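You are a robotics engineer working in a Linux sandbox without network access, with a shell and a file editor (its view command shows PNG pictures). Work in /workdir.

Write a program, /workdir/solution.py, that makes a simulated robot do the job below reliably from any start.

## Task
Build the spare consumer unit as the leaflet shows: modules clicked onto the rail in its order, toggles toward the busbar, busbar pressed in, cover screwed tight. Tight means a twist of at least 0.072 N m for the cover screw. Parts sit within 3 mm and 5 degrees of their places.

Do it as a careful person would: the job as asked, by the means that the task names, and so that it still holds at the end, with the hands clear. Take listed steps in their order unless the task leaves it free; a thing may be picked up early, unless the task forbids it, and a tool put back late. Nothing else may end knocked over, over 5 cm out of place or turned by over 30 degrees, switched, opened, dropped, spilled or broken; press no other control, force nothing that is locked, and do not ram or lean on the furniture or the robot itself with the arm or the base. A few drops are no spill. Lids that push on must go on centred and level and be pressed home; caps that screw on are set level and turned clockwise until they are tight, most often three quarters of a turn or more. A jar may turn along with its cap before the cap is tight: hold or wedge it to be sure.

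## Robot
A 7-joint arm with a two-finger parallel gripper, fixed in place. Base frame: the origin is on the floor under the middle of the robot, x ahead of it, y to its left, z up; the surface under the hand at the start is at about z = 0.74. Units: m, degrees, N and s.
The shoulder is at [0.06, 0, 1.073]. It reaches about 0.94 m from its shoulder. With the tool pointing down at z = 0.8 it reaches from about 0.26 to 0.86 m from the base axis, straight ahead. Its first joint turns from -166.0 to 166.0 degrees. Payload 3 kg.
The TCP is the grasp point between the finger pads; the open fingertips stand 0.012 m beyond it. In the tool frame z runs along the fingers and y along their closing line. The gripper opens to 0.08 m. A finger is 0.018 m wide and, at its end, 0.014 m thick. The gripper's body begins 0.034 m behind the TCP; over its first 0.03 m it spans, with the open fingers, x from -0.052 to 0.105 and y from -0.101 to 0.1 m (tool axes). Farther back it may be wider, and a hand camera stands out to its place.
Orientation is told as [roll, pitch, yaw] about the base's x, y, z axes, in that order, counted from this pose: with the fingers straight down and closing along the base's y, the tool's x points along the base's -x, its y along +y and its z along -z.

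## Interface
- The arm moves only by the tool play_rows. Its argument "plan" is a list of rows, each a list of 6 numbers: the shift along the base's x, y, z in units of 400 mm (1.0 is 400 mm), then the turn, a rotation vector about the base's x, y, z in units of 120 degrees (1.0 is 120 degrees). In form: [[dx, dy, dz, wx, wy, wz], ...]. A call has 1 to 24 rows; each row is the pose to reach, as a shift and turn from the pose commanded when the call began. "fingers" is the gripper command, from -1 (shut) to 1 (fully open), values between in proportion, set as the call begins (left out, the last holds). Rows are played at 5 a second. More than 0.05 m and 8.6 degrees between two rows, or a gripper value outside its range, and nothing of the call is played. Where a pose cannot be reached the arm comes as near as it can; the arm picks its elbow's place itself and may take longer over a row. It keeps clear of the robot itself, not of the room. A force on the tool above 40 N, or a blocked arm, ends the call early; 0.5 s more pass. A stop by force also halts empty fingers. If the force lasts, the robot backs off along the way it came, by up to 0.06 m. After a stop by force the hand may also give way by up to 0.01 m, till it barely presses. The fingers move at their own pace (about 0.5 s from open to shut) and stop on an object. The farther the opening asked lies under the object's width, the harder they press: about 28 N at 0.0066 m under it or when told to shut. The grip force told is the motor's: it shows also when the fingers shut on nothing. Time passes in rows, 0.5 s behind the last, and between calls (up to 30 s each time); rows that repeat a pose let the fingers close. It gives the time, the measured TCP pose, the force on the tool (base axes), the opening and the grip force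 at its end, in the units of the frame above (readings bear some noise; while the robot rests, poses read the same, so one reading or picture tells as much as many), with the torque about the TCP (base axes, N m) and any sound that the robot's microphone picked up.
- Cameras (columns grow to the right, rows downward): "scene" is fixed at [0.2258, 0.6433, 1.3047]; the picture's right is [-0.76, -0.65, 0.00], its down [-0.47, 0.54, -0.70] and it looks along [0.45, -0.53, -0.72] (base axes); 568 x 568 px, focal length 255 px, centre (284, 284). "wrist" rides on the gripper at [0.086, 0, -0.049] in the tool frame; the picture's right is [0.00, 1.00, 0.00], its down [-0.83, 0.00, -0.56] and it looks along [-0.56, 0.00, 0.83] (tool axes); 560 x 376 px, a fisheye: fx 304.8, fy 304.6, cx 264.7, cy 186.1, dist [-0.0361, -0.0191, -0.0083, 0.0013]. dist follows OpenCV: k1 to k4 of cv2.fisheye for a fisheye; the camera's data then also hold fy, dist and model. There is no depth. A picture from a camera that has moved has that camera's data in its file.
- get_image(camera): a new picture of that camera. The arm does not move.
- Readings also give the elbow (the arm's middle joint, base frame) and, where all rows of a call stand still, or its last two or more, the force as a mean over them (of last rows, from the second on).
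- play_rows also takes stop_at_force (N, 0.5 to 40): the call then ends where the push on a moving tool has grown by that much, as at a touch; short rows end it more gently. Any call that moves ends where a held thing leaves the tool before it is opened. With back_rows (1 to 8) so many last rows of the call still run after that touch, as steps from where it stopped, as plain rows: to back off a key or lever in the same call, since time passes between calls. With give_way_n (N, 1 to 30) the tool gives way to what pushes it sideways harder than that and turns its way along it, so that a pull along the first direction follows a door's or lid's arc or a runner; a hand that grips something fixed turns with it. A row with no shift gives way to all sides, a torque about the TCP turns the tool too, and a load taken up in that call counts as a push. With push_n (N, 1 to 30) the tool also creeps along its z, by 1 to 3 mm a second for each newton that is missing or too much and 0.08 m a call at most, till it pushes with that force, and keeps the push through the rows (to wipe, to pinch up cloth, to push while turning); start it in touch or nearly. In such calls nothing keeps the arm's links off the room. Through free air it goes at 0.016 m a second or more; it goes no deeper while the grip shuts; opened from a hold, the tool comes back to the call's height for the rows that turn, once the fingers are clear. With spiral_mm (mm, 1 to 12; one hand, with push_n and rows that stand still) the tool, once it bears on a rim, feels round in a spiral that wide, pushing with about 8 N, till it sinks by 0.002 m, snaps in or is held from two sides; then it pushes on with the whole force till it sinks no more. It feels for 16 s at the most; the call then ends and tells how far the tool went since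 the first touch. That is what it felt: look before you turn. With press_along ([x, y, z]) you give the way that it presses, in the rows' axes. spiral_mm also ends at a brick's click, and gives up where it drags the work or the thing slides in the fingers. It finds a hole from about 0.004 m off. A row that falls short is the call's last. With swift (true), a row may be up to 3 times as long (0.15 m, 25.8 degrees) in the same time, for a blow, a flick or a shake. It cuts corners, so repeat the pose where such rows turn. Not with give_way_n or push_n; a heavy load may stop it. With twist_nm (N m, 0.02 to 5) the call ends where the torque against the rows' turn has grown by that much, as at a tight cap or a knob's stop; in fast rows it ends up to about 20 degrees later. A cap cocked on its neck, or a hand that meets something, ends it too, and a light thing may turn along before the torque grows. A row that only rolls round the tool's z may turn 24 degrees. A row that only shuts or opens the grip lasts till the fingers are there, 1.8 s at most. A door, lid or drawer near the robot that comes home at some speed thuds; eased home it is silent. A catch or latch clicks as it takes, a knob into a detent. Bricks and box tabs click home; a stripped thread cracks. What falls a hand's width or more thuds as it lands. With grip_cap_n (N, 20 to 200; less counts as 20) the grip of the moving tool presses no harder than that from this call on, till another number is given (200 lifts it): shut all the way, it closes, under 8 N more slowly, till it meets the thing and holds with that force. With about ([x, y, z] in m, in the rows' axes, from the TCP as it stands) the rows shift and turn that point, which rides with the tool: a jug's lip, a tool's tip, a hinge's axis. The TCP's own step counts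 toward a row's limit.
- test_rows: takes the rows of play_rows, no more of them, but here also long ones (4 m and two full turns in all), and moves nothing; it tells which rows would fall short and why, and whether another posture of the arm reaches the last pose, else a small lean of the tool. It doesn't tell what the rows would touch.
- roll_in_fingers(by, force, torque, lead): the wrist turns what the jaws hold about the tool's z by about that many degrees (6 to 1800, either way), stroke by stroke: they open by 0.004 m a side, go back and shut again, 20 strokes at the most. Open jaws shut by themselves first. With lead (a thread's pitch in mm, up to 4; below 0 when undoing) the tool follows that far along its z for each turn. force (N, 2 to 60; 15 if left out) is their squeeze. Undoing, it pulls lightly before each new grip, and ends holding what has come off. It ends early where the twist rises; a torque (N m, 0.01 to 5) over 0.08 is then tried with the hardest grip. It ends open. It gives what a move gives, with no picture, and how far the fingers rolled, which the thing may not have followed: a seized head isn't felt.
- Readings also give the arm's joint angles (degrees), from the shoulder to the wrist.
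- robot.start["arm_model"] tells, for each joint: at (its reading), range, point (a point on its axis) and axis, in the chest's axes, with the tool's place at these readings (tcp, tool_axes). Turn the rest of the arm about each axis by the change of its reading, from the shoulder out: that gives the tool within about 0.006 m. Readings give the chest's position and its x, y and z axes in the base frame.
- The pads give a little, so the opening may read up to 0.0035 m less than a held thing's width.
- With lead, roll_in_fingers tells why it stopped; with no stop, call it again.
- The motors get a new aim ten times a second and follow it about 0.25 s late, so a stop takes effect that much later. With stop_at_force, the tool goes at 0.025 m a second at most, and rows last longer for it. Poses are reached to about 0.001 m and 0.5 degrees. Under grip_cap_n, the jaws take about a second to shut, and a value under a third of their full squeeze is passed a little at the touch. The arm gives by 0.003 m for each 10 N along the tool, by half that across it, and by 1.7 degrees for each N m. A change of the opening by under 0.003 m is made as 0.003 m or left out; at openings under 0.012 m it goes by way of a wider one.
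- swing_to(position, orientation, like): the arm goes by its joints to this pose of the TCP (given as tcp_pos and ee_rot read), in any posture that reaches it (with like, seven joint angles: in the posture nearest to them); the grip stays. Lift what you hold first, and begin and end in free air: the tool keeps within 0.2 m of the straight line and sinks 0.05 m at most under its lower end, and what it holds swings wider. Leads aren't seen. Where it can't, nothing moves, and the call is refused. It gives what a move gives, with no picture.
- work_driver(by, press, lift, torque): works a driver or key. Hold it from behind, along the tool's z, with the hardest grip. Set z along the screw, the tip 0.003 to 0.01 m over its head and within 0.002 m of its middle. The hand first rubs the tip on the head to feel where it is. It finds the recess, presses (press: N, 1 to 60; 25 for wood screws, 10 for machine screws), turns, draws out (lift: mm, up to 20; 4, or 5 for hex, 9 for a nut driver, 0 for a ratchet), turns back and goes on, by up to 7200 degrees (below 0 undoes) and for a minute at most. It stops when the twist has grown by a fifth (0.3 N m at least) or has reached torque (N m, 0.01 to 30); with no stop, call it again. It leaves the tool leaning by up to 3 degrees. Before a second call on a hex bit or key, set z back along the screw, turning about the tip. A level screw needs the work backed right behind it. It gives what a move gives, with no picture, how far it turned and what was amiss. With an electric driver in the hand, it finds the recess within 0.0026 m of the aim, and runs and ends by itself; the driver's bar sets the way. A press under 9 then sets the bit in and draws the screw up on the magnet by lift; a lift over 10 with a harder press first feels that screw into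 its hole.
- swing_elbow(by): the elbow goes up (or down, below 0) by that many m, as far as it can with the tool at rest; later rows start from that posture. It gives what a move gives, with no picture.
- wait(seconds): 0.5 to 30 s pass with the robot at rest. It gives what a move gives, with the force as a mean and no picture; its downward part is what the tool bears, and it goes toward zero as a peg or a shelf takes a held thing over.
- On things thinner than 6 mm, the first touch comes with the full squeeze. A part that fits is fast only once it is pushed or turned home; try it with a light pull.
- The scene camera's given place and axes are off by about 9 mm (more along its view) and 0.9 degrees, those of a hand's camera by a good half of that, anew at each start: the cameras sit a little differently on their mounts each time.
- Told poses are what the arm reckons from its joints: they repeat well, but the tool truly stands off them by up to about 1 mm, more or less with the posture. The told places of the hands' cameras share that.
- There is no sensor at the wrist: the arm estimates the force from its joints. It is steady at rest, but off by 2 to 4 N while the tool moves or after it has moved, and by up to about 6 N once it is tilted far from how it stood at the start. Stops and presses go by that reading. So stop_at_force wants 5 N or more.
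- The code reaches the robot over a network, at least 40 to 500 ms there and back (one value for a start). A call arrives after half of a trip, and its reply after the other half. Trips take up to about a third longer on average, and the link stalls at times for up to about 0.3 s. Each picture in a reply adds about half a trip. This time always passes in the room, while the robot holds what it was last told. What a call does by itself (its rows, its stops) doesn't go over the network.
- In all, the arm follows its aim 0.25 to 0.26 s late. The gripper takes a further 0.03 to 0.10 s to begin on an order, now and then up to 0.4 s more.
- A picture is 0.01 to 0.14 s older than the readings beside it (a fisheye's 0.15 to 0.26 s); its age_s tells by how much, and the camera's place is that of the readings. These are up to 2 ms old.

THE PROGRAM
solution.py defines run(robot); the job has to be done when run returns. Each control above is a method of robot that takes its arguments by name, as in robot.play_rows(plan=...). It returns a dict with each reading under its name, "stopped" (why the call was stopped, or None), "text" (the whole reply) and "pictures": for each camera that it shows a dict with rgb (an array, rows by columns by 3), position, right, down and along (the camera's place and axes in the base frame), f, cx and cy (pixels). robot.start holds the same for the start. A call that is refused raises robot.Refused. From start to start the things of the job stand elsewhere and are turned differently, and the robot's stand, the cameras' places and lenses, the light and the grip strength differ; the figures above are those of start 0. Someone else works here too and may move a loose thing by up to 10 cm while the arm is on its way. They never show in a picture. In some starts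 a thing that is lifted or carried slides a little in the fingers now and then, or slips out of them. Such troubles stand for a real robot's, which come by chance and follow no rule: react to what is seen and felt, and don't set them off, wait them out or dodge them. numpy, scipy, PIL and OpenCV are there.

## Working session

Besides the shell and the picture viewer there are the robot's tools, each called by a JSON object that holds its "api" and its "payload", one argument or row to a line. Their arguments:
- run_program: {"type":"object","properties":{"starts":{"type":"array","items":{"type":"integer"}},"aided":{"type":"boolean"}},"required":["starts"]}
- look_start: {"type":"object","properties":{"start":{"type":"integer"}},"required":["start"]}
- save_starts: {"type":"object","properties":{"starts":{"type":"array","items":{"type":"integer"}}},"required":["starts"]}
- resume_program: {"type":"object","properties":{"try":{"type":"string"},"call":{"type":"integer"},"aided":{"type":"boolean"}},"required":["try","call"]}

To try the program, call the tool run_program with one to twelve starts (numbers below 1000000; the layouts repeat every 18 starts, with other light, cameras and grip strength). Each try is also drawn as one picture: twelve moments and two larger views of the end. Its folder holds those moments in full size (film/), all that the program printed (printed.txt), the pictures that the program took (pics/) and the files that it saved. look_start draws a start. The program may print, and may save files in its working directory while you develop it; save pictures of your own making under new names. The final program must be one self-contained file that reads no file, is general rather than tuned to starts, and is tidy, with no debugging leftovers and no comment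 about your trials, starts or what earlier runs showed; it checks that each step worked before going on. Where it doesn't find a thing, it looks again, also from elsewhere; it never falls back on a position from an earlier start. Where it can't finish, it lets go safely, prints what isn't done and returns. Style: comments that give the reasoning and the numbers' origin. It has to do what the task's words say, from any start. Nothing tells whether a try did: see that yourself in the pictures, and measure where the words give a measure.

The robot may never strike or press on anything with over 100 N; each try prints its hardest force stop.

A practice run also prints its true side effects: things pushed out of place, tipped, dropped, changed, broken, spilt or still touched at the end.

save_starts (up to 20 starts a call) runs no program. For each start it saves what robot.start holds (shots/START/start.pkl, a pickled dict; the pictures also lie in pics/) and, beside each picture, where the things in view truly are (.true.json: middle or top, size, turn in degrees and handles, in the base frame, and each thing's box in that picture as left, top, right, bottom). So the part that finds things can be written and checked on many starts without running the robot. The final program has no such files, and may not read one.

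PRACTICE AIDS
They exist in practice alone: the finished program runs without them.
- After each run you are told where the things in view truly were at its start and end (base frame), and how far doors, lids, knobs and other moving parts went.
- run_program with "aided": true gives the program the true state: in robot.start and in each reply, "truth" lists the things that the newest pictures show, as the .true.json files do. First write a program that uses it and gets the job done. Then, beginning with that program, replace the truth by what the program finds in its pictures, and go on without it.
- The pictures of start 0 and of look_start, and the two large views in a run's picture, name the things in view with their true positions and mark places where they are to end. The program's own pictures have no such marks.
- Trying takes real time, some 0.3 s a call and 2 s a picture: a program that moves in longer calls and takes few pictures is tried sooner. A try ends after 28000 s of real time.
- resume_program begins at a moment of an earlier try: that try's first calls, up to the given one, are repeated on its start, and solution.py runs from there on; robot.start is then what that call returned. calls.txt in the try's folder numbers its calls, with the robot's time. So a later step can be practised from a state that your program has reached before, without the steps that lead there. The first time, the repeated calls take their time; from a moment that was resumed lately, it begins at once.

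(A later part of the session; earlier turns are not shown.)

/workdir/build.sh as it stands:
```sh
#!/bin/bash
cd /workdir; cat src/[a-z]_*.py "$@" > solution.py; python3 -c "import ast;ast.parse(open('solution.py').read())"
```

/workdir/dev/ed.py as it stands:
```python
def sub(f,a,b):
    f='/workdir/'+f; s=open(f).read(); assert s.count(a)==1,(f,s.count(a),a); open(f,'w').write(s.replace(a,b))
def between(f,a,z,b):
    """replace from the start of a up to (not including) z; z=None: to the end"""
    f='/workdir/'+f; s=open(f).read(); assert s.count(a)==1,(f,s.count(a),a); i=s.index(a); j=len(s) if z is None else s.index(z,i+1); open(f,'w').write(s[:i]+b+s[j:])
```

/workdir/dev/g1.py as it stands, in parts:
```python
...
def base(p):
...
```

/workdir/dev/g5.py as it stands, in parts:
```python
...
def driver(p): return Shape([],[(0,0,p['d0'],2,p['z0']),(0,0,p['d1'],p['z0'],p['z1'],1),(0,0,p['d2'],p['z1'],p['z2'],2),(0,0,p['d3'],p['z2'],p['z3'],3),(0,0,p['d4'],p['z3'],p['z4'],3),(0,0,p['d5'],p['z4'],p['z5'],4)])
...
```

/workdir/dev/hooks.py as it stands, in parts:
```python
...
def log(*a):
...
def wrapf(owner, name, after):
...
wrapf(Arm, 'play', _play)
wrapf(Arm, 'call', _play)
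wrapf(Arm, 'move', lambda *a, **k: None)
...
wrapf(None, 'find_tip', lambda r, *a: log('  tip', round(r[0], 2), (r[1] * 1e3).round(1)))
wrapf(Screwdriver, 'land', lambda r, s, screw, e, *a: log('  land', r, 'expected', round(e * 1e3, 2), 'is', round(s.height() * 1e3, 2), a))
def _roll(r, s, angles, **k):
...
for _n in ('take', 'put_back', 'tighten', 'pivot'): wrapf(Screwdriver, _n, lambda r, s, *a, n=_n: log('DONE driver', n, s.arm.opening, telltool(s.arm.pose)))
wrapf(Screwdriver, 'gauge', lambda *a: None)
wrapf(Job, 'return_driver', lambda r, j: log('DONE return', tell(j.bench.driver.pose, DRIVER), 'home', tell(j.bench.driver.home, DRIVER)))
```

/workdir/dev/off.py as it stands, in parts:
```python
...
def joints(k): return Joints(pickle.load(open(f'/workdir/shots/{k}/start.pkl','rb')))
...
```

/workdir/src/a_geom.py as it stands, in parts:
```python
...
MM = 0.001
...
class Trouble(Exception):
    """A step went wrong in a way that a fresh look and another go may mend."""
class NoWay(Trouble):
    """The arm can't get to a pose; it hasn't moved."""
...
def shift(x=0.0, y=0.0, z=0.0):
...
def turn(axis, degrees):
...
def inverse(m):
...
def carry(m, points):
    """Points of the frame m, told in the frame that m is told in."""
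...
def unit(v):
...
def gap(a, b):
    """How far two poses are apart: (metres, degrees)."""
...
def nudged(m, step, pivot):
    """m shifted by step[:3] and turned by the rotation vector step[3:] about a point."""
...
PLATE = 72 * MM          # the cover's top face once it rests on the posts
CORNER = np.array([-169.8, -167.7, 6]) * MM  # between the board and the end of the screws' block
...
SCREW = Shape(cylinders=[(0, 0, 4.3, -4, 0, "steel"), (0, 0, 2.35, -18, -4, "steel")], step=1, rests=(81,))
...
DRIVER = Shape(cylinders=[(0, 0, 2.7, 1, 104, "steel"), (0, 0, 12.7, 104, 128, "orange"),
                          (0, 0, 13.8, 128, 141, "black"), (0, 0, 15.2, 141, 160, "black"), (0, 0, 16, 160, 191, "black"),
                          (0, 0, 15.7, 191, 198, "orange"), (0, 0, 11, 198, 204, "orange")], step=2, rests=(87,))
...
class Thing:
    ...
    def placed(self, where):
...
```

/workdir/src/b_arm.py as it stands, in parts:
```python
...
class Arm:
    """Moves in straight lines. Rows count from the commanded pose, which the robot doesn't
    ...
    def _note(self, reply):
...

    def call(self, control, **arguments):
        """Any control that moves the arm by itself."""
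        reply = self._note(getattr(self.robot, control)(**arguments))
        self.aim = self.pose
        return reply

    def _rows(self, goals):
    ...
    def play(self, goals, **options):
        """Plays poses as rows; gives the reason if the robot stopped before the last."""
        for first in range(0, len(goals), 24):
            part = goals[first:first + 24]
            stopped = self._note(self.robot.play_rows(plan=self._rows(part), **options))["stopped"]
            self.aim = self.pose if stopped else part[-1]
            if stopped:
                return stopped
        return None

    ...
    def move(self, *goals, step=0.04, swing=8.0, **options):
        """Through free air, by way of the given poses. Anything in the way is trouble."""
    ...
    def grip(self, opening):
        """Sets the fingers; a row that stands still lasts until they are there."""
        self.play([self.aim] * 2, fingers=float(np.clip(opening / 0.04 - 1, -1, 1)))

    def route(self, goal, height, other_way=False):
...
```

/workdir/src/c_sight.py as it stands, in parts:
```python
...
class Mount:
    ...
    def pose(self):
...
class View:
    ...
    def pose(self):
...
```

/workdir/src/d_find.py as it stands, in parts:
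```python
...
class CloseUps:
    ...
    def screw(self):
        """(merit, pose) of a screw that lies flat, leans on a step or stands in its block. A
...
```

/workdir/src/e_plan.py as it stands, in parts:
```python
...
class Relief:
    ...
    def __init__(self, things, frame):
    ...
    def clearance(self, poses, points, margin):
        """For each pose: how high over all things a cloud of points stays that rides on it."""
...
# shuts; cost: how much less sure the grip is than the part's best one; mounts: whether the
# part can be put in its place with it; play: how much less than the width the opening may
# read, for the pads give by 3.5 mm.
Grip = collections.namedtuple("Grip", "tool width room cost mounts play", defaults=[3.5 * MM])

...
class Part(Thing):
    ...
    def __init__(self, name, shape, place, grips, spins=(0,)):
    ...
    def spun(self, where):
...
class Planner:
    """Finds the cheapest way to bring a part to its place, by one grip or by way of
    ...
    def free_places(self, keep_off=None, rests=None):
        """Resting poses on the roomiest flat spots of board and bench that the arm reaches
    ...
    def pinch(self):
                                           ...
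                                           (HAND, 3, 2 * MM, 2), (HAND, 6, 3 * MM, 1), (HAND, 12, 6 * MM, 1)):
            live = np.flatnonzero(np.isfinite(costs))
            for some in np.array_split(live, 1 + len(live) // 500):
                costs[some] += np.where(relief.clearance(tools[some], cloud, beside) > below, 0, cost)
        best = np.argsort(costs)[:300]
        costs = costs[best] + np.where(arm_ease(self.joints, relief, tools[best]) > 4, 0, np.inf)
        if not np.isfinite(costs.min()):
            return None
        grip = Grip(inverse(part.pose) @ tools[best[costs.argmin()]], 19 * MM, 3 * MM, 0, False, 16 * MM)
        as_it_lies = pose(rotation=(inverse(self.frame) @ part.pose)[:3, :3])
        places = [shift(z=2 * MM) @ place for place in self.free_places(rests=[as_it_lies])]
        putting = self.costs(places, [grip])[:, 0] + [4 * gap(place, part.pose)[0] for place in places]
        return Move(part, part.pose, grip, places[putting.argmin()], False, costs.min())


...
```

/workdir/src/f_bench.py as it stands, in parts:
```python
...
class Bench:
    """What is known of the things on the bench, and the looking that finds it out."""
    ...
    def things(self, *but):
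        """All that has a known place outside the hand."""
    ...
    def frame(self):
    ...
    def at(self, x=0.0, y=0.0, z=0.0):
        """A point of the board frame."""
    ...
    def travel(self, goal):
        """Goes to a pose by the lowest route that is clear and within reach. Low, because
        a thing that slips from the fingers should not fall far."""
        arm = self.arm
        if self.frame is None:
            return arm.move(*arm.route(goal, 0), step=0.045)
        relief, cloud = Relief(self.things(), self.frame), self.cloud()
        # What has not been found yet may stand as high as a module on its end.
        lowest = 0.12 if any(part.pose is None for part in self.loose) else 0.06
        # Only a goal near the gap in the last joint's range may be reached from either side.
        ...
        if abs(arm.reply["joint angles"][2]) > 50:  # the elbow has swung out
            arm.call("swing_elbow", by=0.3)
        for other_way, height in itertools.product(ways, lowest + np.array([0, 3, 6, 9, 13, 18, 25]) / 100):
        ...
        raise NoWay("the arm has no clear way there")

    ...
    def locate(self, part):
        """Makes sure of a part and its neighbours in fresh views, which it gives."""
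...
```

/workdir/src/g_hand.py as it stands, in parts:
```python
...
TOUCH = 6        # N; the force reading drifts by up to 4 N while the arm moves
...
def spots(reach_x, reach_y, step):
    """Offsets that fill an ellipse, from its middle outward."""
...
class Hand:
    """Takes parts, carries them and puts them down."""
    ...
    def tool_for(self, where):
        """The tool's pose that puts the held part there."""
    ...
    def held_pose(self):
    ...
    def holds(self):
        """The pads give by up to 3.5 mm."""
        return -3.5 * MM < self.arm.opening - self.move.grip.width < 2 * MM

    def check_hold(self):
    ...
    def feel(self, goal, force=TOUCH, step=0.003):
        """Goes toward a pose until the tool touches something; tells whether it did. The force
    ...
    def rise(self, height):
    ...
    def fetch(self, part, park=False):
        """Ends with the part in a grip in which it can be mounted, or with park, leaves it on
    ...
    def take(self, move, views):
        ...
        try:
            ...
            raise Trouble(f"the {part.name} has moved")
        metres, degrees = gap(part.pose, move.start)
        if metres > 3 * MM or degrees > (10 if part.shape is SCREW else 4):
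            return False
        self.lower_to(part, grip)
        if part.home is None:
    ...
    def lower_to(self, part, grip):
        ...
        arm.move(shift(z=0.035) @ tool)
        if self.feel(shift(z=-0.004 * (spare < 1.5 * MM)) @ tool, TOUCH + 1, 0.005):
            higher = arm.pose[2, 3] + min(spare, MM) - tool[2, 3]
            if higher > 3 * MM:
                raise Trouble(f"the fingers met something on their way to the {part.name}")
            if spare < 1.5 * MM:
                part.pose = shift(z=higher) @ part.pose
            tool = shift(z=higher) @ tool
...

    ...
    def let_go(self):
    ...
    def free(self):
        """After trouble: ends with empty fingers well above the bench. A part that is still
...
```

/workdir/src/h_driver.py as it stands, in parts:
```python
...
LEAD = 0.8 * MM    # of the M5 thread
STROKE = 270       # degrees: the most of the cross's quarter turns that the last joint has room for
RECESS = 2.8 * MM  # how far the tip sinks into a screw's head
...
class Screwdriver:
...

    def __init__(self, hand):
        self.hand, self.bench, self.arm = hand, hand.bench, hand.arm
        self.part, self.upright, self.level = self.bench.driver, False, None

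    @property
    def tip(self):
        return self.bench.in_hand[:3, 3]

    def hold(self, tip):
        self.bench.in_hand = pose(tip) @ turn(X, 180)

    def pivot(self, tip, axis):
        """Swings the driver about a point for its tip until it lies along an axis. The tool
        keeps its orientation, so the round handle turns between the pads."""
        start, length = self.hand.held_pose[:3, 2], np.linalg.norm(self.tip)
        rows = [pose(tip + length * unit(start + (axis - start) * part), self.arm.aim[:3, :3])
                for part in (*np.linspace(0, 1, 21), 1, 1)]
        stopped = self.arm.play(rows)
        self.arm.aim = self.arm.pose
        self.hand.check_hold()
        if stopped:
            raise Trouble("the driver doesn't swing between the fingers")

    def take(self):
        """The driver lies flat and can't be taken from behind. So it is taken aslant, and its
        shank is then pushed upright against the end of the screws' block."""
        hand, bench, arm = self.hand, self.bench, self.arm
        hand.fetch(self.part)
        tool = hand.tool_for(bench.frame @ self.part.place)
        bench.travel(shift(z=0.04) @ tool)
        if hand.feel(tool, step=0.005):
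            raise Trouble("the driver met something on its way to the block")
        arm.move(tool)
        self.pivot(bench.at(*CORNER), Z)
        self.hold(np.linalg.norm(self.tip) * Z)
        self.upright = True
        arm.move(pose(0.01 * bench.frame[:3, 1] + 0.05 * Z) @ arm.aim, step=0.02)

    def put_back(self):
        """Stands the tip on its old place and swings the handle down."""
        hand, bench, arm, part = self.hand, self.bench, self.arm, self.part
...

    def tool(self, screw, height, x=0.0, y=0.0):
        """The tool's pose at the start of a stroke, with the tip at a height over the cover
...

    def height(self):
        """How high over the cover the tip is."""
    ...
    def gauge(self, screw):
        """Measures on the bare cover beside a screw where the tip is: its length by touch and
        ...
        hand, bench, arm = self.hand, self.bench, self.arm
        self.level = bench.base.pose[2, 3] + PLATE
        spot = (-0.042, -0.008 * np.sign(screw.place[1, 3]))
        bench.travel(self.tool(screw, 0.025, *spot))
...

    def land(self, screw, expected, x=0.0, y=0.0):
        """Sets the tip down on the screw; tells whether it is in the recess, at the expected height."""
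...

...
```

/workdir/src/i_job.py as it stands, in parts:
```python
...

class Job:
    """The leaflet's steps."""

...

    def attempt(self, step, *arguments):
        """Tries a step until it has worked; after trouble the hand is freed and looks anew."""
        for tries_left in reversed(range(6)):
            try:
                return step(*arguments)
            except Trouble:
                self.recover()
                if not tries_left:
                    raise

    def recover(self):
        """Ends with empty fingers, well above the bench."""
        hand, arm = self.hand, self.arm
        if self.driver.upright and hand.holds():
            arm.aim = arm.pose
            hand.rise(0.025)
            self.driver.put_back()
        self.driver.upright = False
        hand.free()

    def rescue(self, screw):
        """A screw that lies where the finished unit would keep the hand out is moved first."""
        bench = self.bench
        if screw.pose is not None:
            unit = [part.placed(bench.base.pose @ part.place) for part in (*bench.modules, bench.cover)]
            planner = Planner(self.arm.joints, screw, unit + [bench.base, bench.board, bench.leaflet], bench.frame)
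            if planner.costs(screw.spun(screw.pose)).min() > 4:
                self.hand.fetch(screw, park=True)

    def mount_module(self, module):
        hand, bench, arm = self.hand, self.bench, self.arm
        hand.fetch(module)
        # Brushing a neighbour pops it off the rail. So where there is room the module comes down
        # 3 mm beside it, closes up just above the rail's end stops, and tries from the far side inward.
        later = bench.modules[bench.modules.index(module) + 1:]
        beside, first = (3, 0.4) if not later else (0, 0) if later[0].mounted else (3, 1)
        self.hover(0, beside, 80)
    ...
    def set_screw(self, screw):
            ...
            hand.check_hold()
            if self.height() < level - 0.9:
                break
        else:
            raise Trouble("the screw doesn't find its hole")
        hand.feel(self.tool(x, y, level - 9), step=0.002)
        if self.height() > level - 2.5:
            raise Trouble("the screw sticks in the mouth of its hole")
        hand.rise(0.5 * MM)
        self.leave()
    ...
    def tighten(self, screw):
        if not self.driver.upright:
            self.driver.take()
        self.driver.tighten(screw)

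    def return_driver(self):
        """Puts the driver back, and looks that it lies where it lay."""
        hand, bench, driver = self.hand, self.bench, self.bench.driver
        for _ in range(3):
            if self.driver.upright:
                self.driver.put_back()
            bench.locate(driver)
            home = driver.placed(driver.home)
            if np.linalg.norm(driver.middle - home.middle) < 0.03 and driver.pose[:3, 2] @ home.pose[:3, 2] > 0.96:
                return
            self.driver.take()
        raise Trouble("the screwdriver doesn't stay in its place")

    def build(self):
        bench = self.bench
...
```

```bash
cd /workdir; export OMP_NUM_THREADS=1; PYTHONPATH=dev python3 - <<'EOF'
from ed import *
f='src/e_plan.py'
sub(f,'''# part can be put in its place with it; play: how much less than the width the opening may
# read, for the pads give by 3.5 mm.
Grip = collections.namedtuple("Grip", "tool width room cost mounts play", defaults=[3.5 * MM])''','''# part can be put in its place with it; rough: whether it may turn any way in the pads.
Grip = collections.namedtuple("Grip", "tool width room cost mounts rough", defaults=[False])''')
sub(f,'19 * MM, 3 * MM, 0, False, 16 * MM)','19 * MM, 3 * MM, 0, False, rough=True)')
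f='src/b_arm.py'
sub(f,'''        self.play([self.aim] * 2, fingers=float(np.clip(opening / 0.04 - 1, -1, 1)))
''','''        for _ in range(3):  # the jolt of meeting a fixed thing may halt them
            if not self.play([self.aim] * 2, fingers=float(np.clip(opening / 0.04 - 1, -1, 1))):
                break
''')
sub(f,'''            stopped = self._note(self.robot.play_rows(plan=self._rows(part), **options))["stopped"]
''','''            stopped = self._send("play_rows", plan=self._rows(part), **options)["stopped"]
''')
sub(f,'''    def call(self, control, **arguments):
        """Any control that moves the arm by itself."""
        reply = self._note(getattr(self.robot, control)(**arguments))
        self.aim = self.pose
        return reply
''','''    def _send(self, control, **arguments):
        try:
            return self._note(getattr(self.robot, control)(**arguments))
        except self.robot.Refused as refusal:
            raise NoWay(str(refusal)) from refusal

    def lift_elbow(self):
        self._send("swing_elbow", by=0.3)
        self.aim = self.pose
''')
sub('src/f_bench.py','arm.call("swing_elbow", by=0.3)','arm.lift_elbow()')
sub('dev/hooks.py',"wrapf(Arm, 'call', _play)","wrapf(Arm, 'lift_elbow', _play)")
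f='src/g_hand.py'
sub(f,'''        """The pads give by up to 3.5 mm."""
        return -3.5 * MM < self.arm.opening - self.move.grip.width < 2 * MM
''','''        """The pads give by up to 3.5 mm, also round a screw's shank."""
        grip = self.move.grip
        least = 1.5 * MM if grip.rough else grip.width - 3.5 * MM
        return least < self.arm.opening < grip.width + 2 * MM and self.arm.reply["finger_force"] > 5
''')
sub(f,'''        metres, degrees = gap(part.pose, move.start)
        if metres > 3 * MM or degrees > (10 if part.shape is SCREW else 4):
            return False
''','''        moved, degrees = part.middle - carry(move.start, part.shape.middle), gap(part.pose, move.start)[1]
        if np.linalg.norm(moved) > 3 * MM or degrees > (10 if part.shape is SCREW else 4) and not grip.rough:
            return False
        if grip.rough:  # there is no room to go anywhere else
            part.pose = move.start
''')
sub(f,'''        if self.feel(shift(z=-0.004 * (spare < 1.5 * MM)) @ tool, TOUCH + 1, 0.005):
''','''        near = spare < 1.5 * MM
        if self.feel(shift(z=0.005 * near) @ tool, TOUCH + 1, 0.005) \\
                or near and self.feel(shift(z=-0.004) @ tool, TOUCH + 1, 0.0015):
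''')
sub(f,'''            if spare < 1.5 * MM:
                part.pose = shift''','''            if near:
                part.pose = shift''')
f='src/i_job.py'
between(f,'    def attempt(self, step, *arguments):','    def mount_module(','''    def attempt(self, step, *arguments):
        """Tries a step until it has worked; after trouble the hand is freed and looks anew."""
        for count in range(1, TRIES + 1):
            try:
                if count > 1:
                    self.recover()
                return step(*arguments)
            except Trouble:
                if count == TRIES:
                    raise

    def recover(self):
        """Ends with empty fingers, well above the bench."""
        hand, arm = self.hand, self.arm
        if self.driver.in_use and hand.holds():
            arm.aim = arm.pose
            self.driver.withdraw(0.025)
            self.driver.put_back()
        self.driver.in_use = False
        hand.free()

    def rescue(self, screw):
        """A screw that lies where the finished unit would keep the hand out is moved first."""
        bench = self.bench

        def cost(things):
            planner = Planner(self.arm.joints, screw, things, bench.frame)
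            pinch = planner.pinch()
            return min(planner.costs(screw.spun(screw.pose)).min(), pinch.cost if pinch else np.inf)

        if screw.pose is not None:
            built = [part.placed(bench.base.pose @ part.place) for part in (*bench.modules, bench.cover)]
            if cost(built + [bench.base, bench.board, bench.leaflet]) >= max(4, cost(bench.things(screw))):
                self.hand.fetch(screw, park=True)

''')
sub(f,'''class Job:''','''TRIES = 6


class Job:''')
sub(f,'''            if self.height() < level - 0.9:
                break
        else:
            raise Trouble("the screw doesn't find its hole")
        hand.feel(self.tool(x, y, level - 9), step=0.002)
        if self.height() > level - 2.5:
            raise Trouble("the screw sticks in the mouth of its hole")
''','''            if self.height() < level - 0.8:
                hand.feel(self.tool(x, y, level - 9), step=0.002)
                if self.height() < level - 2.5:
                    break
        else:
            raise Trouble("the screw doesn't find its hole")
''')
sub(f,'''        if not self.driver.upright:
            self.driver.take()''','''        if not self.driver.in_use:
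            self.driver.take()''')
sub(f,'''            if self.driver.upright:
                self.driver.put_back()''','''            if self.driver.in_use:
                self.driver.put_back()''')
sub(f,'< 0.03 and driver.pose[:3, 2] @ home.pose[:3, 2] > 0.96:','< 0.04 and driver.pose[:3, 2] @ home.pose[:3, 2] > 0.91:')
f='src/h_driver.py'
between(f,'    def __init__(self, hand):','    def tool(self, screw','''    def __init__(self, hand):
        self.hand, self.bench, self.arm = hand, hand.bench, hand.arm
        self.part, self.in_use = self.bench.driver, False

    @property
    def tip(self):
        """In the tool's frame."""
        return self.bench.in_hand[:3, 3]

    @property
    def level(self):
        return self.bench.base.pose[2, 3] + PLATE

    def hold(self, tip):
        """Notes where the tip is; from there the driver runs through the TCP."""
        self.bench.in_hand = pose(tip) @ turn(Y, np.degrees(np.arctan2(tip[0], tip[2]))) @ turn(X, 180)

    def pivot(self, tip, axis):
        """Swings the driver about a point for its tip until it lies along an axis. The tool
        keeps its orientation, so the round handle turns between the pads, which takes 2 N."""
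        arm, start, length = self.arm, self.hand.held_pose[:3, 2], np.linalg.norm(self.tip)
        stopped = arm.play([pose(tip + length * unit(start + (axis - start) * part), arm.aim[:3, :3])
                            for part in (*np.linspace(0, 1, 21), 1, 1)])
        arm.aim = arm.pose
        self.hold(carry(inverse(arm.pose), tip))
        self.hand.check_hold()
        if stopped:
            raise Trouble("the driver doesn't swing between the fingers")

    def take(self):
        """The driver lies flat and can't be taken from behind. So it is taken aslant, and its
        shank is then pushed upright against the end of the screws' block."""
        hand, bench, arm = self.hand, self.bench, self.arm
        hand.fetch(self.part)
        self.in_use, tool = True, hand.tool_for(bench.frame @ self.part.place)
        bench.travel(shift(z=0.04) @ tool)
        if hand.feel(tool, step=0.005):
            raise Trouble("the driver met something on its way to the block")
        arm.move(tool)
        self.pivot(bench.at(*CORNER), Z)
        arm.move(pose(0.01 * bench.frame[:3, 1] + 0.05 * Z) @ arm.aim, step=0.02)

    def put_back(self):
        """Stands the tip on its old place, or as near as there is room, and swings the handle down."""
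        hand, bench, part, grip = self.hand, self.bench, self.part, self.hand.move.grip
        planner, home = Planner(self.arm.joints, part, bench.things(), bench.frame), part.placed(part.home)
        places = [nudged(home.pose, np.r_[x, y, 0, 0, 0, angle], home.middle)
                  for x, y in spots(0.03, 0.03, 0.01) for angle in (0, -0.2, 0.2)] + planner.free_places()
        places = [spun for place in places for spun in part.spun(place)]
        away = [np.linalg.norm(carry(place, DRIVER.skin) - carry(home.pose, DRIVER.skin), axis=1).mean() for place in places]
        costs = planner.costs(places, [grip])[:, 0] + 200 * np.array(away)
        place = places[np.where(planner.relief.clearance(places, DRIVER.skin, 2) > -3 * MM, costs, np.inf).argmin()]
        tool = pose(place[:3, 3], (place @ grip.tool)[:3, :3]) @ pose(-self.tip)
        bench.travel(shift(z=0.025) @ tool)
        hand.feel(shift(z=-0.025) @ tool, step=0.003)
        tip = hand.held_pose[:3, 3]
        self.pivot(tip, unit(carry(place, np.linalg.norm(self.tip) * Z) + 0.004 * Z - tip))
        hand.feel(shift(z=-0.008) @ self.arm.aim, step=0.002)
        self.in_use = False
        hand.let_go()
        part.pose = place

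''')
sub(f,'''        self.level = bench.base.pose[2, 3] + PLATE
''','')
s=open(f).read(); s=s[:s.index('    def land(')]+'''    def land(self, screw, x=0.0, y=0.0):
        """Sets the tip down on the screw; tells whether it is in the recess. Until their
        crosses line up it stands 1.3 mm higher than the recess's floor."""
        arm, floor = self.arm, screw.pose[2, 3] - RECESS - self.level
        over = self.tool(screw, floor + RECESS + 0.005, x, y)
        arm.move(pose((*over[:2, 3], max(over[2, 3], arm.aim[2, 3])), over[:3, :3]), over, step=0.02)
        miss = carry(over, self.tip) - carry(arm.pose, self.tip)
        self.hand.feel(pose(miss - (RECESS + 0.0075) * Z) @ arm.pose, step=0.002)
        return -1.5 * MM < self.height() - floor < 2 * MM

    def roll(self, angles, **options):
        """Presses on with about 6 N and turns clockwise about the tip, following the thread."""
        arm = self.arm
        start = pose((*arm.aim[:2, 3], arm.pose[2, 3] - 0.0025), arm.aim[:3, :3])
        stopped = arm.play([start @ pose(self.tip) @ turn(Z, angle) @ pose(angle / 360 * LEAD * Z - self.tip)
                            for angle in angles], **options)
        self.hand.check_hold()
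        return stopped

    def withdraw(self, height):
        """A tip that still bears on the recess's flanks sticks in it and would lift the unit,
        so it first turns back, by less than the play between them."""
        arm = self.arm
        arm.play([arm.aim @ pose(self.tip) @ turn(Z, -10) @ pose(-self.tip)])
        arm.aim = arm.pose
        arm.move(shift(z=height) @ arm.aim, step=0.003)

    def snug(self):
        """A stroke in steps, with the twist read at rest; tells whether it has risen. The task asks
        for 0.072 N m and single readings scatter by as much, so two in a row must be far above that."""
        twists = [self.arm.reply["ft_torque"][2]] * 2
        for _ in range(STROKE // 9):
            self.roll([9])
            twists.append(self.arm.reply["ft_torque"][2])
            grown = np.array(twists[-2:]) - np.median(twists[:-2])
            if grown.min() > 0.18 and grown.mean() > 0.27 or grown[-1] > 0.6:
                return True
        return False

    def tighten(self, screw):
        """Nine strokes bring the head down on the cover, where the tip is 1 mm over it."""
        hand, arm = self.hand, self.arm
        self.gauge(screw)
        slowly = False
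        for _ in range(16):
            if not self.land(screw):  # the driver may have slid in the fingers
                hand.rise(0.015)
                self.gauge(screw)
                if not any(self.land(screw, *spot * MM) for spot in spots(2.5, 2.5, 1.7)):
                    raise Trouble("the driver doesn't find the screw's recess")
            self.roll([0, 0])
            if slowly or screw.pose[2, 3] - self.level < RECESS + 2 * MM:
                slowly, screw.tight = False, self.snug() and self.height() < 2.5 * MM
            else:
                slowly = bool(self.roll(np.arange(1, 25) * STROKE / 24, twist_nm=0.4))
            screw.pose = shift(z=min(0, self.level + self.height() + RECESS - screw.pose[2, 3])) @ screw.pose
            self.withdraw(0.008)
            if screw.tight:
                return hand.rise(0.02)
            back = arm.reply["joint angles"][6] - arm.joints.limits[6].mean() + STROKE / 2
            arm.play([arm.aim @ turn(Z, -angle) for angle in np.linspace(0, back, 16)[1:]])
        raise Trouble("the screw doesn't get tight")
'''
open(f,'w').write(s)
sub('dev/hooks.py',"lambda r, s, screw, e, *a: log('  land', r, 'expected', round(e * 1e3, 2), 'is', round(s.height() * 1e3, 2), a))","lambda r, s, screw, *a: log('  land', r, 'expected', round((screw.pose[2,3]-s.level-RECESS) * 1e3, 2), 'is', round(s.height() * 1e3, 2), (np.array(a)*1e3).round(1)))")
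sub('dev/hooks.py',"wrapf(Screwdriver, 'gauge', lambda *a: None)","wrapf(Screwdriver, 'gauge', lambda *a: None)\nwrapf(Screwdriver, 'withdraw', lambda *a: None)\nwrapf(Job, 'recover', lambda *a: None)")
EOF
cat > src/j_run.py <<'EOF'


def run(robot):
    job = Job(Hand(Bench(Arm(robot))))
    try:
        job.build()
    except Trouble as trouble:
        print(f"Gave up: {trouble}.")
        job.give_up()
    undone = job.undone()
    print("Not done: " + ", ".join(undone) + "." if undone else "The unit is built and both screws are tight.")
EOF
cat >> src/i_job.py <<'EOF'

    def give_up(self):
        """Lets go in the usual way if that works, and else on whatever is under the hand."""
        for way in (self.recover, self.hand.free):
            try:
                return way()
            except Trouble:
                self.arm.aim = self.arm.pose

    def undone(self):
        bench = self.bench
        parts = (*bench.modules, bench.busbar, bench.cover, *bench.screws)
        return [f"{part.name} not mounted" for part in parts if not part.mounted] \
            + [f"{screw.name} not tight" for screw in bench.screws if screw.mounted and not screw.tight] \
            + ["screwdriver not put back"] * (bench.driver.home is not None and not self.driver.is_home())
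EOF
PYTHONPATH=dev python3 - <<'EOF'
from ed import *
f='src/i_job.py'
between(f,'    def return_driver(self):','    def build(self):','''    def return_driver(self):
        """Puts the driver back, and looks that it lies where it lay."""
        for _ in range(3):
            if self.driver.in_use:
                self.driver.put_back()
            self.bench.locate(self.bench.driver)
            if self.driver.is_home():
                return
            self.driver.take()
        raise Trouble("the screwdriver doesn't stay in its place")

''')
sub('src/h_driver.py','''    def tool(self, screw''','''    def is_home(self):
        """The task allows 5 cm and 30 degrees; this allows 4 cm and 25."""
        part, home = self.part, self.part.placed(self.part.home)
        return part.pose is not None and self.bench.held is not part \\
            and np.linalg.norm(part.middle - home.middle) < 0.04 and part.pose[:3, 2] @ home.pose[:3, 2] > 0.91

    def tool(self, screw''')
EOF
./build.sh dev/hooks.py dev/t11.py; python3 -c "import solution"
```

```text
(no output)
```

```bash
cd /workdir; export OMP_NUM_THREADS=1; PYTHONPATH=dev python3 - <<'EOF'
from ed import *
f='src/h_driver.py'
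sub(f,"return -1.5 * MM < self.height() - floor < 2 * MM","return abs(self.height() - floor) < 2.1 * MM")
sub(f,"screw.pose = shift(z=min(0, self.level + self.height() + RECESS - screw.pose[2, 3])) @ screw.pose","screw.pose = shift(z=self.level + self.height() + RECESS - screw.pose[2, 3]) @ screw.pose")
EOF
./build.sh dev/hooks.py dev/t11.py; python3 -c "import solution"
```

```text
(no output)
```

{"api": "run_program", "payload": {
  "starts": [18,20,22,24,26,29,35]
}}

```text
start 18: the program ran to its end; ended at 904 s after 516 calls; force stops 0; side effects: none; picture: runs/033_start18/film.png
truly, at the start (base frame, m): front cover middle [0.608, -0.038, 0.778], turned -90.0 degrees; main switch middle [0.613, 0.51, 0.79], turned -90.0 degrees; safety switch middle [0.639, 0.589, 0.77], turned 49.0 degrees; forty amp breaker middle [0.483, 0.545, 0.79], turned -90.0 degrees; thirty-two amp breaker middle [0.613, 0.44, 0.79], turned -90.0 degrees; sixteen amp breaker middle [0.483, 0.635, 0.79], turned -90.0 degrees; sixteen amp breaker middle [0.483, 0.445, 0.79], turned -90.0 degrees; six amp breaker middle [0.483, 0.495, 0.79], turned -90.0 degrees; six amp breaker middle [0.613, 0.64, 0.79], turned -90.0 degrees; blank module middle [0.483, 0.59, 0.786], turned -90.0 degrees; busbar middle [0.449, 0.183, 0.756], turned -6.0 degrees; cover screw middle [0.495, 0.212, 0.756], turned -102.0 degrees; cover screw middle [0.446, -0.074, 0.756], turned 173.0 degrees; consumer unit board middle [0.548, 0.25, 0.754], turned -90.0 degrees; consumer unit base middle [0.598, 0.25, 0.787], turned -90.0 degrees; cross screwdriver middle [0.483, -0.045, 0.767], turned -90.0 degrees
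truly, at the end (base frame, m): front cover middle [0.598, 0.251, 0.814], turned -90.0 degrees; main switch middle [0.613, 0.51, 0.79], turned -90.0 degrees; safety switch middle [0.639, 0.589, 0.77], turned 49.0 degrees; forty amp breaker middle [0.483, 0.545, 0.79], turned -90.0 degrees; thirty-two amp breaker middle [0.613, 0.44, 0.79], turned -90.0 degrees; sixteen amp breaker middle [0.483, 0.635, 0.79], turned -90.0 degrees; sixteen amp breaker middle [0.483, 0.445, 0.79], turned -90.0 degrees; six amp breaker middle [0.483, 0.495, 0.79], turned -90.0 degrees; six amp breaker middle [0.613, 0.64, 0.79], turned -90.0 degrees; blank module middle [0.483, 0.59, 0.786], turned -90.0 degrees; busbar middle [0.609, 0.01, 0.756], turned 150.0 degrees; cover screw middle [0.596, 0.361, 0.827], turned 16.0 degrees; cover screw middle [0.598, 0.137, 0.824], turned 30.0 degrees; cross screwdriver middle [0.468, 0.04, 0.764], turned -91.0 degrees; consumer unit board middle [0.548, 0.25, 0.754], turned -90.0 degrees; consumer unit base middle [0.598, 0.25, 0.787], turned -90.0 degrees
TROUBLE there is no way to take the screwdriver
[1, 1] cpu 87 clock 903.8

start 20: the program ran to its end; ended at 401 s after 226 calls; force stops 0; side effects: none; picture: runs/033_start20/film.png
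truly, at the start (base frame, m): front cover middle [0.563, 0.297, 0.778], turned -45.0 degrees; main switch middle [0.179, 0.688, 0.79], turned -45.0 degrees; safety switch middle [0.129, 0.738, 0.79], turned -45.0 degrees; forty amp breaker middle [0.062, 0.621, 0.79], turned -45.0 degrees; thirty-two amp breaker middle [0.228, 0.639, 0.79], turned -45.0 degrees; sixteen amp breaker middle [-0.001, 0.684, 0.79], turned -45.0 degrees; sixteen amp breaker middle [0.133, 0.55, 0.79], turned -45.0 degrees; six amp breaker middle [0.098, 0.585, 0.79], turned -45.0 degrees; six amp breaker middle [0.087, 0.78, 0.79], turned -45.0 degrees; blank module middle [0.03, 0.653, 0.786], turned -45.0 degrees; busbar middle [0.013, 0.546, 0.753], turned -45.0 degrees; cover screw middle [0.448, 0.164, 0.755], turned -158.0 degrees; cross screwdriver middle [0.479, 0.204, 0.767], turned -45.0 degrees
truly, at the end (base frame, m): front cover middle [0.563, 0.297, 0.778], turned -45.0 degrees; main switch middle [0.179, 0.688, 0.79], turned -45.0 degrees; safety switch middle [0.129, 0.738, 0.79], turned -45.0 degrees; forty amp breaker middle [0.062, 0.621, 0.79], turned -45.0 degrees; thirty-two amp breaker middle [0.228, 0.639, 0.79], turned -45.0 degrees; sixteen amp breaker middle [-0.001, 0.684, 0.79], turned -45.0 degrees; sixteen amp breaker middle [0.133, 0.55, 0.79], turned -45.0 degrees; six amp breaker middle [0.098, 0.585, 0.79], turned -45.0 degrees; six amp breaker middle [0.087, 0.78, 0.79], turned -45.0 degrees; blank module middle [0.03, 0.653, 0.786], turned -45.0 degrees; busbar middle [0.013, 0.546, 0.753], turned -45.0 degrees; cover screw middle [0.475, 0.516, 0.743], turned 57.0 degrees; cover screw middle [0.448, 0.164, 0.755], turned -158.0 degrees; consumer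 unit base middle [0.352, 0.494, 0.787], turned -45.0 degrees; consumer unit leaflet middle [0.528, 0.643, 0.873], turned -47.0 degrees; consumer unit board middle [0.317, 0.458, 0.754], turned -45.0 degrees
truly, parts that move: bench leaf turns from 0 (shut) to 90 (open) degrees: -0 at the start, -0 to -0 on the way, -0 at the end
TROUBLE there is no way to take the cover screw
[0, 0] cpu 154 clock 401.0

start 22: the program ran to its end; ended at 1021 s after 695 calls; force stops 0; side effects: none; picture: runs/033_start22/film.png
truly, at the start (base frame, m): front cover middle [0.563, 0.297, 0.778], turned -45.0 degrees; main switch middle [0.19, 0.682, 0.77], turned 88.0 degrees; safety switch middle [0.14, 0.739, 0.77], turned 80.0 degrees; forty amp breaker middle [0.062, 0.621, 0.79], turned -45.0 degrees; thirty-two amp breaker middle [0.229, 0.638, 0.79], turned -45.0 degrees; sixteen amp breaker middle [-0.001, 0.684, 0.79], turned -45.0 degrees; sixteen amp breaker middle [0.133, 0.55, 0.79], turned -45.0 degrees; six amp breaker middle [0.098, 0.585, 0.79], turned -45.0 degrees; six amp breaker middle [0.087, 0.78, 0.79], turned -45.0 degrees; blank module middle [0.031, 0.653, 0.786], turned -45.0 degrees; busbar middle [0.171, 0.432, 0.756], turned 20.0 degrees; cover screw middle [0.279, 0.327, 0.756], turned -25.0 degrees; cover screw middle [0.438, 0.189, 0.756], turned 154.0 degrees; cross screwdriver middle [0.479, 0.204, 0.767], turned -45.0 degrees; consumer unit board middle [0.317, 0.458, 0.754], turned -45.0 degrees; consumer unit base middle [0.352, 0.493, 0.787], turned -45.0 degrees
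truly, at the end (base frame, m): front cover middle [0.353, 0.494, 0.814], turned -45.0 degrees; main switch middle [0.191, 0.682, 0.77], turned 89.0 degrees; safety switch middle [0.14, 0.739, 0.77], turned 82.0 degrees; forty amp breaker middle [0.063, 0.621, 0.79], turned -45.0 degrees; thirty-two amp breaker middle [0.229, 0.639, 0.79], turned -45.0 degrees; sixteen amp breaker middle [-0.001, 0.685, 0.79], turned -45.0 degrees; sixteen amp breaker middle [0.133, 0.55, 0.79], turned -45.0 degrees; six amp breaker middle [0.098, 0.586, 0.79], turned -45.0 degrees; six amp breaker middle [0.087, 0.78, 0.79], turned -45.0 degrees; blank module middle [0.031, 0.653, 0.786], turned -45.0 degrees; busbar middle [0.172, 0.433, 0.756], turned 20.0 degrees; cover screw middle [0.273, 0.574, 0.819], turned 4.0 degrees; cover screw middle [0.432, 0.414, 0.819], turned 1.0 degrees; consumer unit base middle [0.353, 0.494, 0.787], turned -45.0 degrees; consumer unit board middle [0.317, 0.458, 0.754], turned -45.0 degrees; consumer unit leaflet middle [0.482, 0.708, 0.873], turned -44.0 degrees
truly, parts that move: bench leaf turns from 0 (shut) to 90 (open) degrees: -0 at the start, -0 to -0 on the way, -0 at the end
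[np.True_, np.True_] cpu 66 clock 1020.9

start 24: the program ran to its end; ended at 1147 s after 750 calls; force stops 1, the hardest at 40 N; side effects: none; picture: runs/033_start24/film.png
truly, at the start (base frame, m): front cover middle [0.374, -0.561, 0.778], turned -54.0 degrees; main switch middle [0.759, -0.108, 0.79], turned -135.0 degrees; safety switch middle [0.808, -0.058, 0.79], turned -135.0 degrees; forty amp breaker middle [0.692, 0.009, 0.79], turned -135.0 degrees; thirty-two amp breaker middle [0.709, -0.157, 0.79], turned -135.0 degrees; sixteen amp breaker middle [0.755, 0.072, 0.79], turned -135.0 degrees; sixteen amp breaker middle [0.621, -0.062, 0.79], turned -135.0 degrees; six amp breaker middle [0.656, -0.027, 0.79], turned -135.0 degrees; six amp breaker middle [0.851, -0.016, 0.79], turned -135.0 degrees; blank module middle [0.723, 0.041, 0.786], turned -135.0 degrees; busbar middle [0.543, -0.138, 0.756], turned 66.0 degrees; cover screw middle [0.235, -0.355, 0.755], turned 174.0 degrees; cross screwdriver middle [0.275, -0.409, 0.767], turned -135.0 degrees; consumer unit board middle [0.529, -0.246, 0.754], turned -135.0 degrees; consumer unit base middle [0.564, -0.281, 0.787], turned -135.0 degrees
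truly, at the end (base frame, m): front cover middle [0.564, -0.282, 0.814], turned -135.0 degrees; main switch middle [0.759, -0.108, 0.79], turned -135.0 degrees; safety switch middle [0.808, -0.059, 0.79], turned -135.0 degrees; forty amp breaker middle [0.692, 0.008, 0.79], turned -135.0 degrees; thirty-two amp breaker middle [0.709, -0.158, 0.79], turned -135.0 degrees; sixteen amp breaker middle [0.755, 0.072, 0.79], turned -135.0 degrees; sixteen amp breaker middle [0.621, -0.062, 0.79], turned -135.0 degrees; six amp breaker middle [0.656, -0.027, 0.79], turned -135.0 degrees; six amp breaker middle [0.851, -0.016, 0.79], turned -135.0 degrees; blank module middle [0.723, 0.04, 0.786], turned -135.0 degrees; busbar middle [0.543, -0.138, 0.756], turned 66.0 degrees; cover screw middle [0.485, -0.362, 0.819], turned 119.0 degrees; cover screw middle [0.644, -0.202, 0.819], turned 87.0 degrees; consumer unit base middle [0.564, -0.282, 0.787], turned -135.0 degrees; consumer unit board middle [0.529, -0.246, 0.754], turned -135.0 degrees; consumer unit leaflet middle [0.733, -0.451, 0.873], turned -135.0 degrees
truly, parts that move: bench leaf turns from 0 (shut) to 90 (open) degrees: -0 at the start, -0 to -0 on the way, -0 at the end
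[np.True_, np.True_] cpu 70 clock 1146.7

start 26: the program ran to its end; ended at 1088 s after 1461 calls; force stops 2, the hardest at 40 N; side effects: none; picture: runs/033_start26/film.png
truly, at the start (base frame, m): front cover middle [0.563, 0.368, 0.778], turned -45.0 degrees; main switch middle [0.164, 0.731, 0.77], turned -19.0 degrees; safety switch middle [0.15, 0.849, 0.77], turned 121.0 degrees; forty amp breaker middle [0.062, 0.692, 0.79], turned -45.0 degrees; thirty-two amp breaker middle [0.229, 0.709, 0.79], turned -45.0 degrees; sixteen amp breaker middle [-0.001, 0.755, 0.79], turned -45.0 degrees; sixteen amp breaker middle [0.133, 0.621, 0.79], turned -45.0 degrees; six amp breaker middle [0.098, 0.656, 0.79], turned -45.0 degrees; six amp breaker middle [0.087, 0.851, 0.79], turned -45.0 degrees; blank module middle [0.031, 0.723, 0.786], turned -45.0 degrees; busbar middle [0.171, 0.451, 0.753], turned 118.0 degrees; cover screw middle [0.344, 0.379, 0.755], turned -121.0 degrees; cover screw middle [0.631, 0.434, 0.743], turned -142.0 degrees; consumer unit board middle [0.317, 0.529, 0.754], turned -45.0 degrees; consumer unit base middle [0.352, 0.564, 0.787], turned -45.0 degrees; cross screwdriver middle [0.479, 0.274, 0.767], turned -45.0 degrees
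truly, at the end (base frame, m): front cover middle [0.353, 0.564, 0.814], turned -45.0 degrees; main switch middle [0.164, 0.732, 0.77], turned -14.0 degrees; safety switch middle [0.15, 0.849, 0.77], turned 123.0 degrees; forty amp breaker middle [0.062, 0.692, 0.79], turned -45.0 degrees; thirty-two amp breaker middle [0.229, 0.709, 0.79], turned -45.0 degrees; sixteen amp breaker middle [-0.001, 0.755, 0.79], turned -45.0 degrees; sixteen amp breaker middle [0.133, 0.621, 0.79], turned -45.0 degrees; six amp breaker middle [0.098, 0.656, 0.79], turned -45.0 degrees; six amp breaker middle [0.087, 0.851, 0.79], turned -45.0 degrees; blank module middle [0.031, 0.723, 0.786], turned -45.0 degrees; busbar middle [0.171, 0.45, 0.753], turned 118.0 degrees; cover screw middle [0.676, 0.338, 0.755], turned 78.0 degrees; cover screw middle [0.631, 0.434, 0.743], turned -142.0 degrees; cross screwdriver middle [0.48, 0.274, 0.767], turned -45.0 degrees; consumer unit leaflet middle [0.539, 0.705, 0.873], turned -39.0 degrees; consumer unit base middle [0.352, 0.564, 0.787], turned -45.0 degrees
TROUBLE the cover screw can't be brought into a good grip
[0, 0] cpu 226 clock 1086.9

start 29: the program ran to its end; ended at 634 s after 439 calls; force stops 0; side effects: none; picture: runs/033_start29/film.png
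truly, at the start (base frame, m): front cover middle [0.598, 0.332, 0.778], turned -45.0 degrees; main switch middle [0.262, 0.763, 0.77], turned 51.0 degrees; safety switch middle [0.171, 0.727, 0.77], turned 51.0 degrees; forty amp breaker middle [0.098, 0.656, 0.79], turned -45.0 degrees; thirty-two amp breaker middle [0.264, 0.674, 0.79], turned -45.0 degrees; sixteen amp breaker middle [0.034, 0.72, 0.79], turned -45.0 degrees; sixteen amp breaker middle [0.168, 0.585, 0.79], turned -45.0 degrees; six amp breaker middle [0.133, 0.621, 0.79], turned -45.0 degrees; six amp breaker middle [0.123, 0.815, 0.79], turned -45.0 degrees; blank module middle [0.066, 0.688, 0.786], turned -45.0 degrees; busbar middle [0.314, 0.309, 0.754], turned -14.0 degrees; cover screw middle [0.236, 0.433, 0.755], turned 168.0 degrees; consumer unit board middle [0.352, 0.493, 0.754], turned -45.0 degrees
truly, at the end (base frame, m): front cover middle [0.388, 0.528, 0.814], turned -45.0 degrees; main switch middle [0.262, 0.763, 0.77], turned 52.0 degrees; safety switch middle [0.171, 0.727, 0.77], turned 53.0 degrees; forty amp breaker middle [0.098, 0.656, 0.79], turned -45.0 degrees; thirty-two amp breaker middle [0.264, 0.674, 0.79], turned -45.0 degrees; sixteen amp breaker middle [0.034, 0.72, 0.79], turned -45.0 degrees; sixteen amp breaker middle [0.168, 0.585, 0.79], turned -45.0 degrees; six amp breaker middle [0.133, 0.621, 0.79], turned -45.0 degrees; six amp breaker middle [0.123, 0.815, 0.79], turned -45.0 degrees; blank module middle [0.066, 0.688, 0.786], turned -45.0 degrees; busbar middle [0.314, 0.308, 0.754], turned -14.0 degrees; cover screw middle [0.309, 0.611, 0.828], turned 26.0 degrees; consumer unit base middle [0.388, 0.529, 0.787], turned -45.0 degrees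; consumer unit board middle [0.352, 0.493, 0.754], turned -45.0 degrees; consumer unit leaflet middle [0.578, 0.656, 0.873], turned -43.0 degrees; cross screwdriver middle [0.515, 0.239, 0.767], turned -45.0 degrees
truly, parts that move: bench leaf turns from 0 (shut) to 90 (open) degrees: -0 at the start, -0 to -0 on the way, -0 at the end
TROUBLE the screw doesn't stand in its hole
[0, 0] cpu 100 clock 633.9

start 35: the program crashed; ended at 313 s after 185 calls; force stops 0; side effects: cu screw0 is still touched; picture: runs/033_start35/film.png
truly, at the start (base frame, m): front cover middle [0.775, 0.297, 0.778], turned -45.0 degrees; main switch middle [0.391, 0.688, 0.79], turned -45.0 degrees; safety switch middle [0.383, 0.769, 0.77], turned 78.0 degrees; forty amp breaker middle [0.274, 0.621, 0.79], turned -45.0 degrees; thirty-two amp breaker middle [0.441, 0.638, 0.79], turned -45.0 degrees; sixteen amp breaker middle [0.211, 0.684, 0.79], turned -45.0 degrees; sixteen amp breaker middle [0.345, 0.55, 0.79], turned -45.0 degrees; six amp breaker middle [0.31, 0.585, 0.79], turned -45.0 degrees; six amp breaker middle [0.299, 0.78, 0.79], turned -45.0 degrees; blank module middle [0.243, 0.653, 0.786], turned -45.0 degrees; busbar middle [0.359, 0.435, 0.756], turned 144.0 degrees; cover screw middle [0.545, 0.379, 0.756], turned 135.0 degrees; consumer unit board middle [0.529, 0.458, 0.754], turned -45.0 degrees; consumer unit base middle [0.564, 0.493, 0.787], turned -45.0 degrees; cross screwdriver middle [0.692, 0.203, 0.767], turned -45.0 degrees
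truly, at the end (base frame, m): front cover middle [0.565, 0.494, 0.814], turned -45.0 degrees; main switch middle [0.391, 0.688, 0.79], turned -45.0 degrees; safety switch middle [0.383, 0.769, 0.77], turned 79.0 degrees; forty amp breaker middle [0.275, 0.621, 0.79], turned -45.0 degrees; thirty-two amp breaker middle [0.441, 0.638, 0.79], turned -45.0 degrees; sixteen amp breaker middle [0.211, 0.684, 0.79], turned -45.0 degrees; sixteen amp breaker middle [0.345, 0.55, 0.79], turned -45.0 degrees; six amp breaker middle [0.31, 0.585, 0.79], turned -45.0 degrees; six amp breaker middle [0.299, 0.78, 0.79], turned -45.0 degrees; blank module middle [0.243, 0.653, 0.786], turned -45.0 degrees; busbar middle [0.359, 0.435, 0.756], turned 144.0 degrees; cover screw middle [0.544, 0.378, 0.787], turned -138.0 degrees; cover screw middle [0.63, 0.169, 0.755], turned -104.0 degrees; consumer unit board middle [0.529, 0.458, 0.754], turned -45.0 degrees; consumer unit base middle [0.564, 0.493, 0.787], turned -45.0 degrees; cross screwdriver middle [0.692, 0.204, 0.767], turned -45.0 degrees
Traceback (most recent call last):
  File "solution.py", line 2508, in run
    job.attempt(step, screw)
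    ~~~~~~~~~~~^^^^^^^^^^^^^
  File "solution.py", line 2185, in attempt
    self.recover()
    ~~~~~~~~~~~~^^
  File "solution.py", line 2425, in g
    try: r = f(*a, **k)
             ~^^^^^^^^^
  File "solution.py", line 2199, in recover
    hand.free()
    ~~~~~~~~~^^
  File "solution.py", line 2425, in g
    try: r = f(*a, **k)
             ~^^^^^^^^^
  File "solution.py", line 1948, in free
    self.put(places[costs.argmin()], inspect=False)
                    ~~~~~~~~~~~~^^
ValueError: attempt to get argmin of an empty sequence
```

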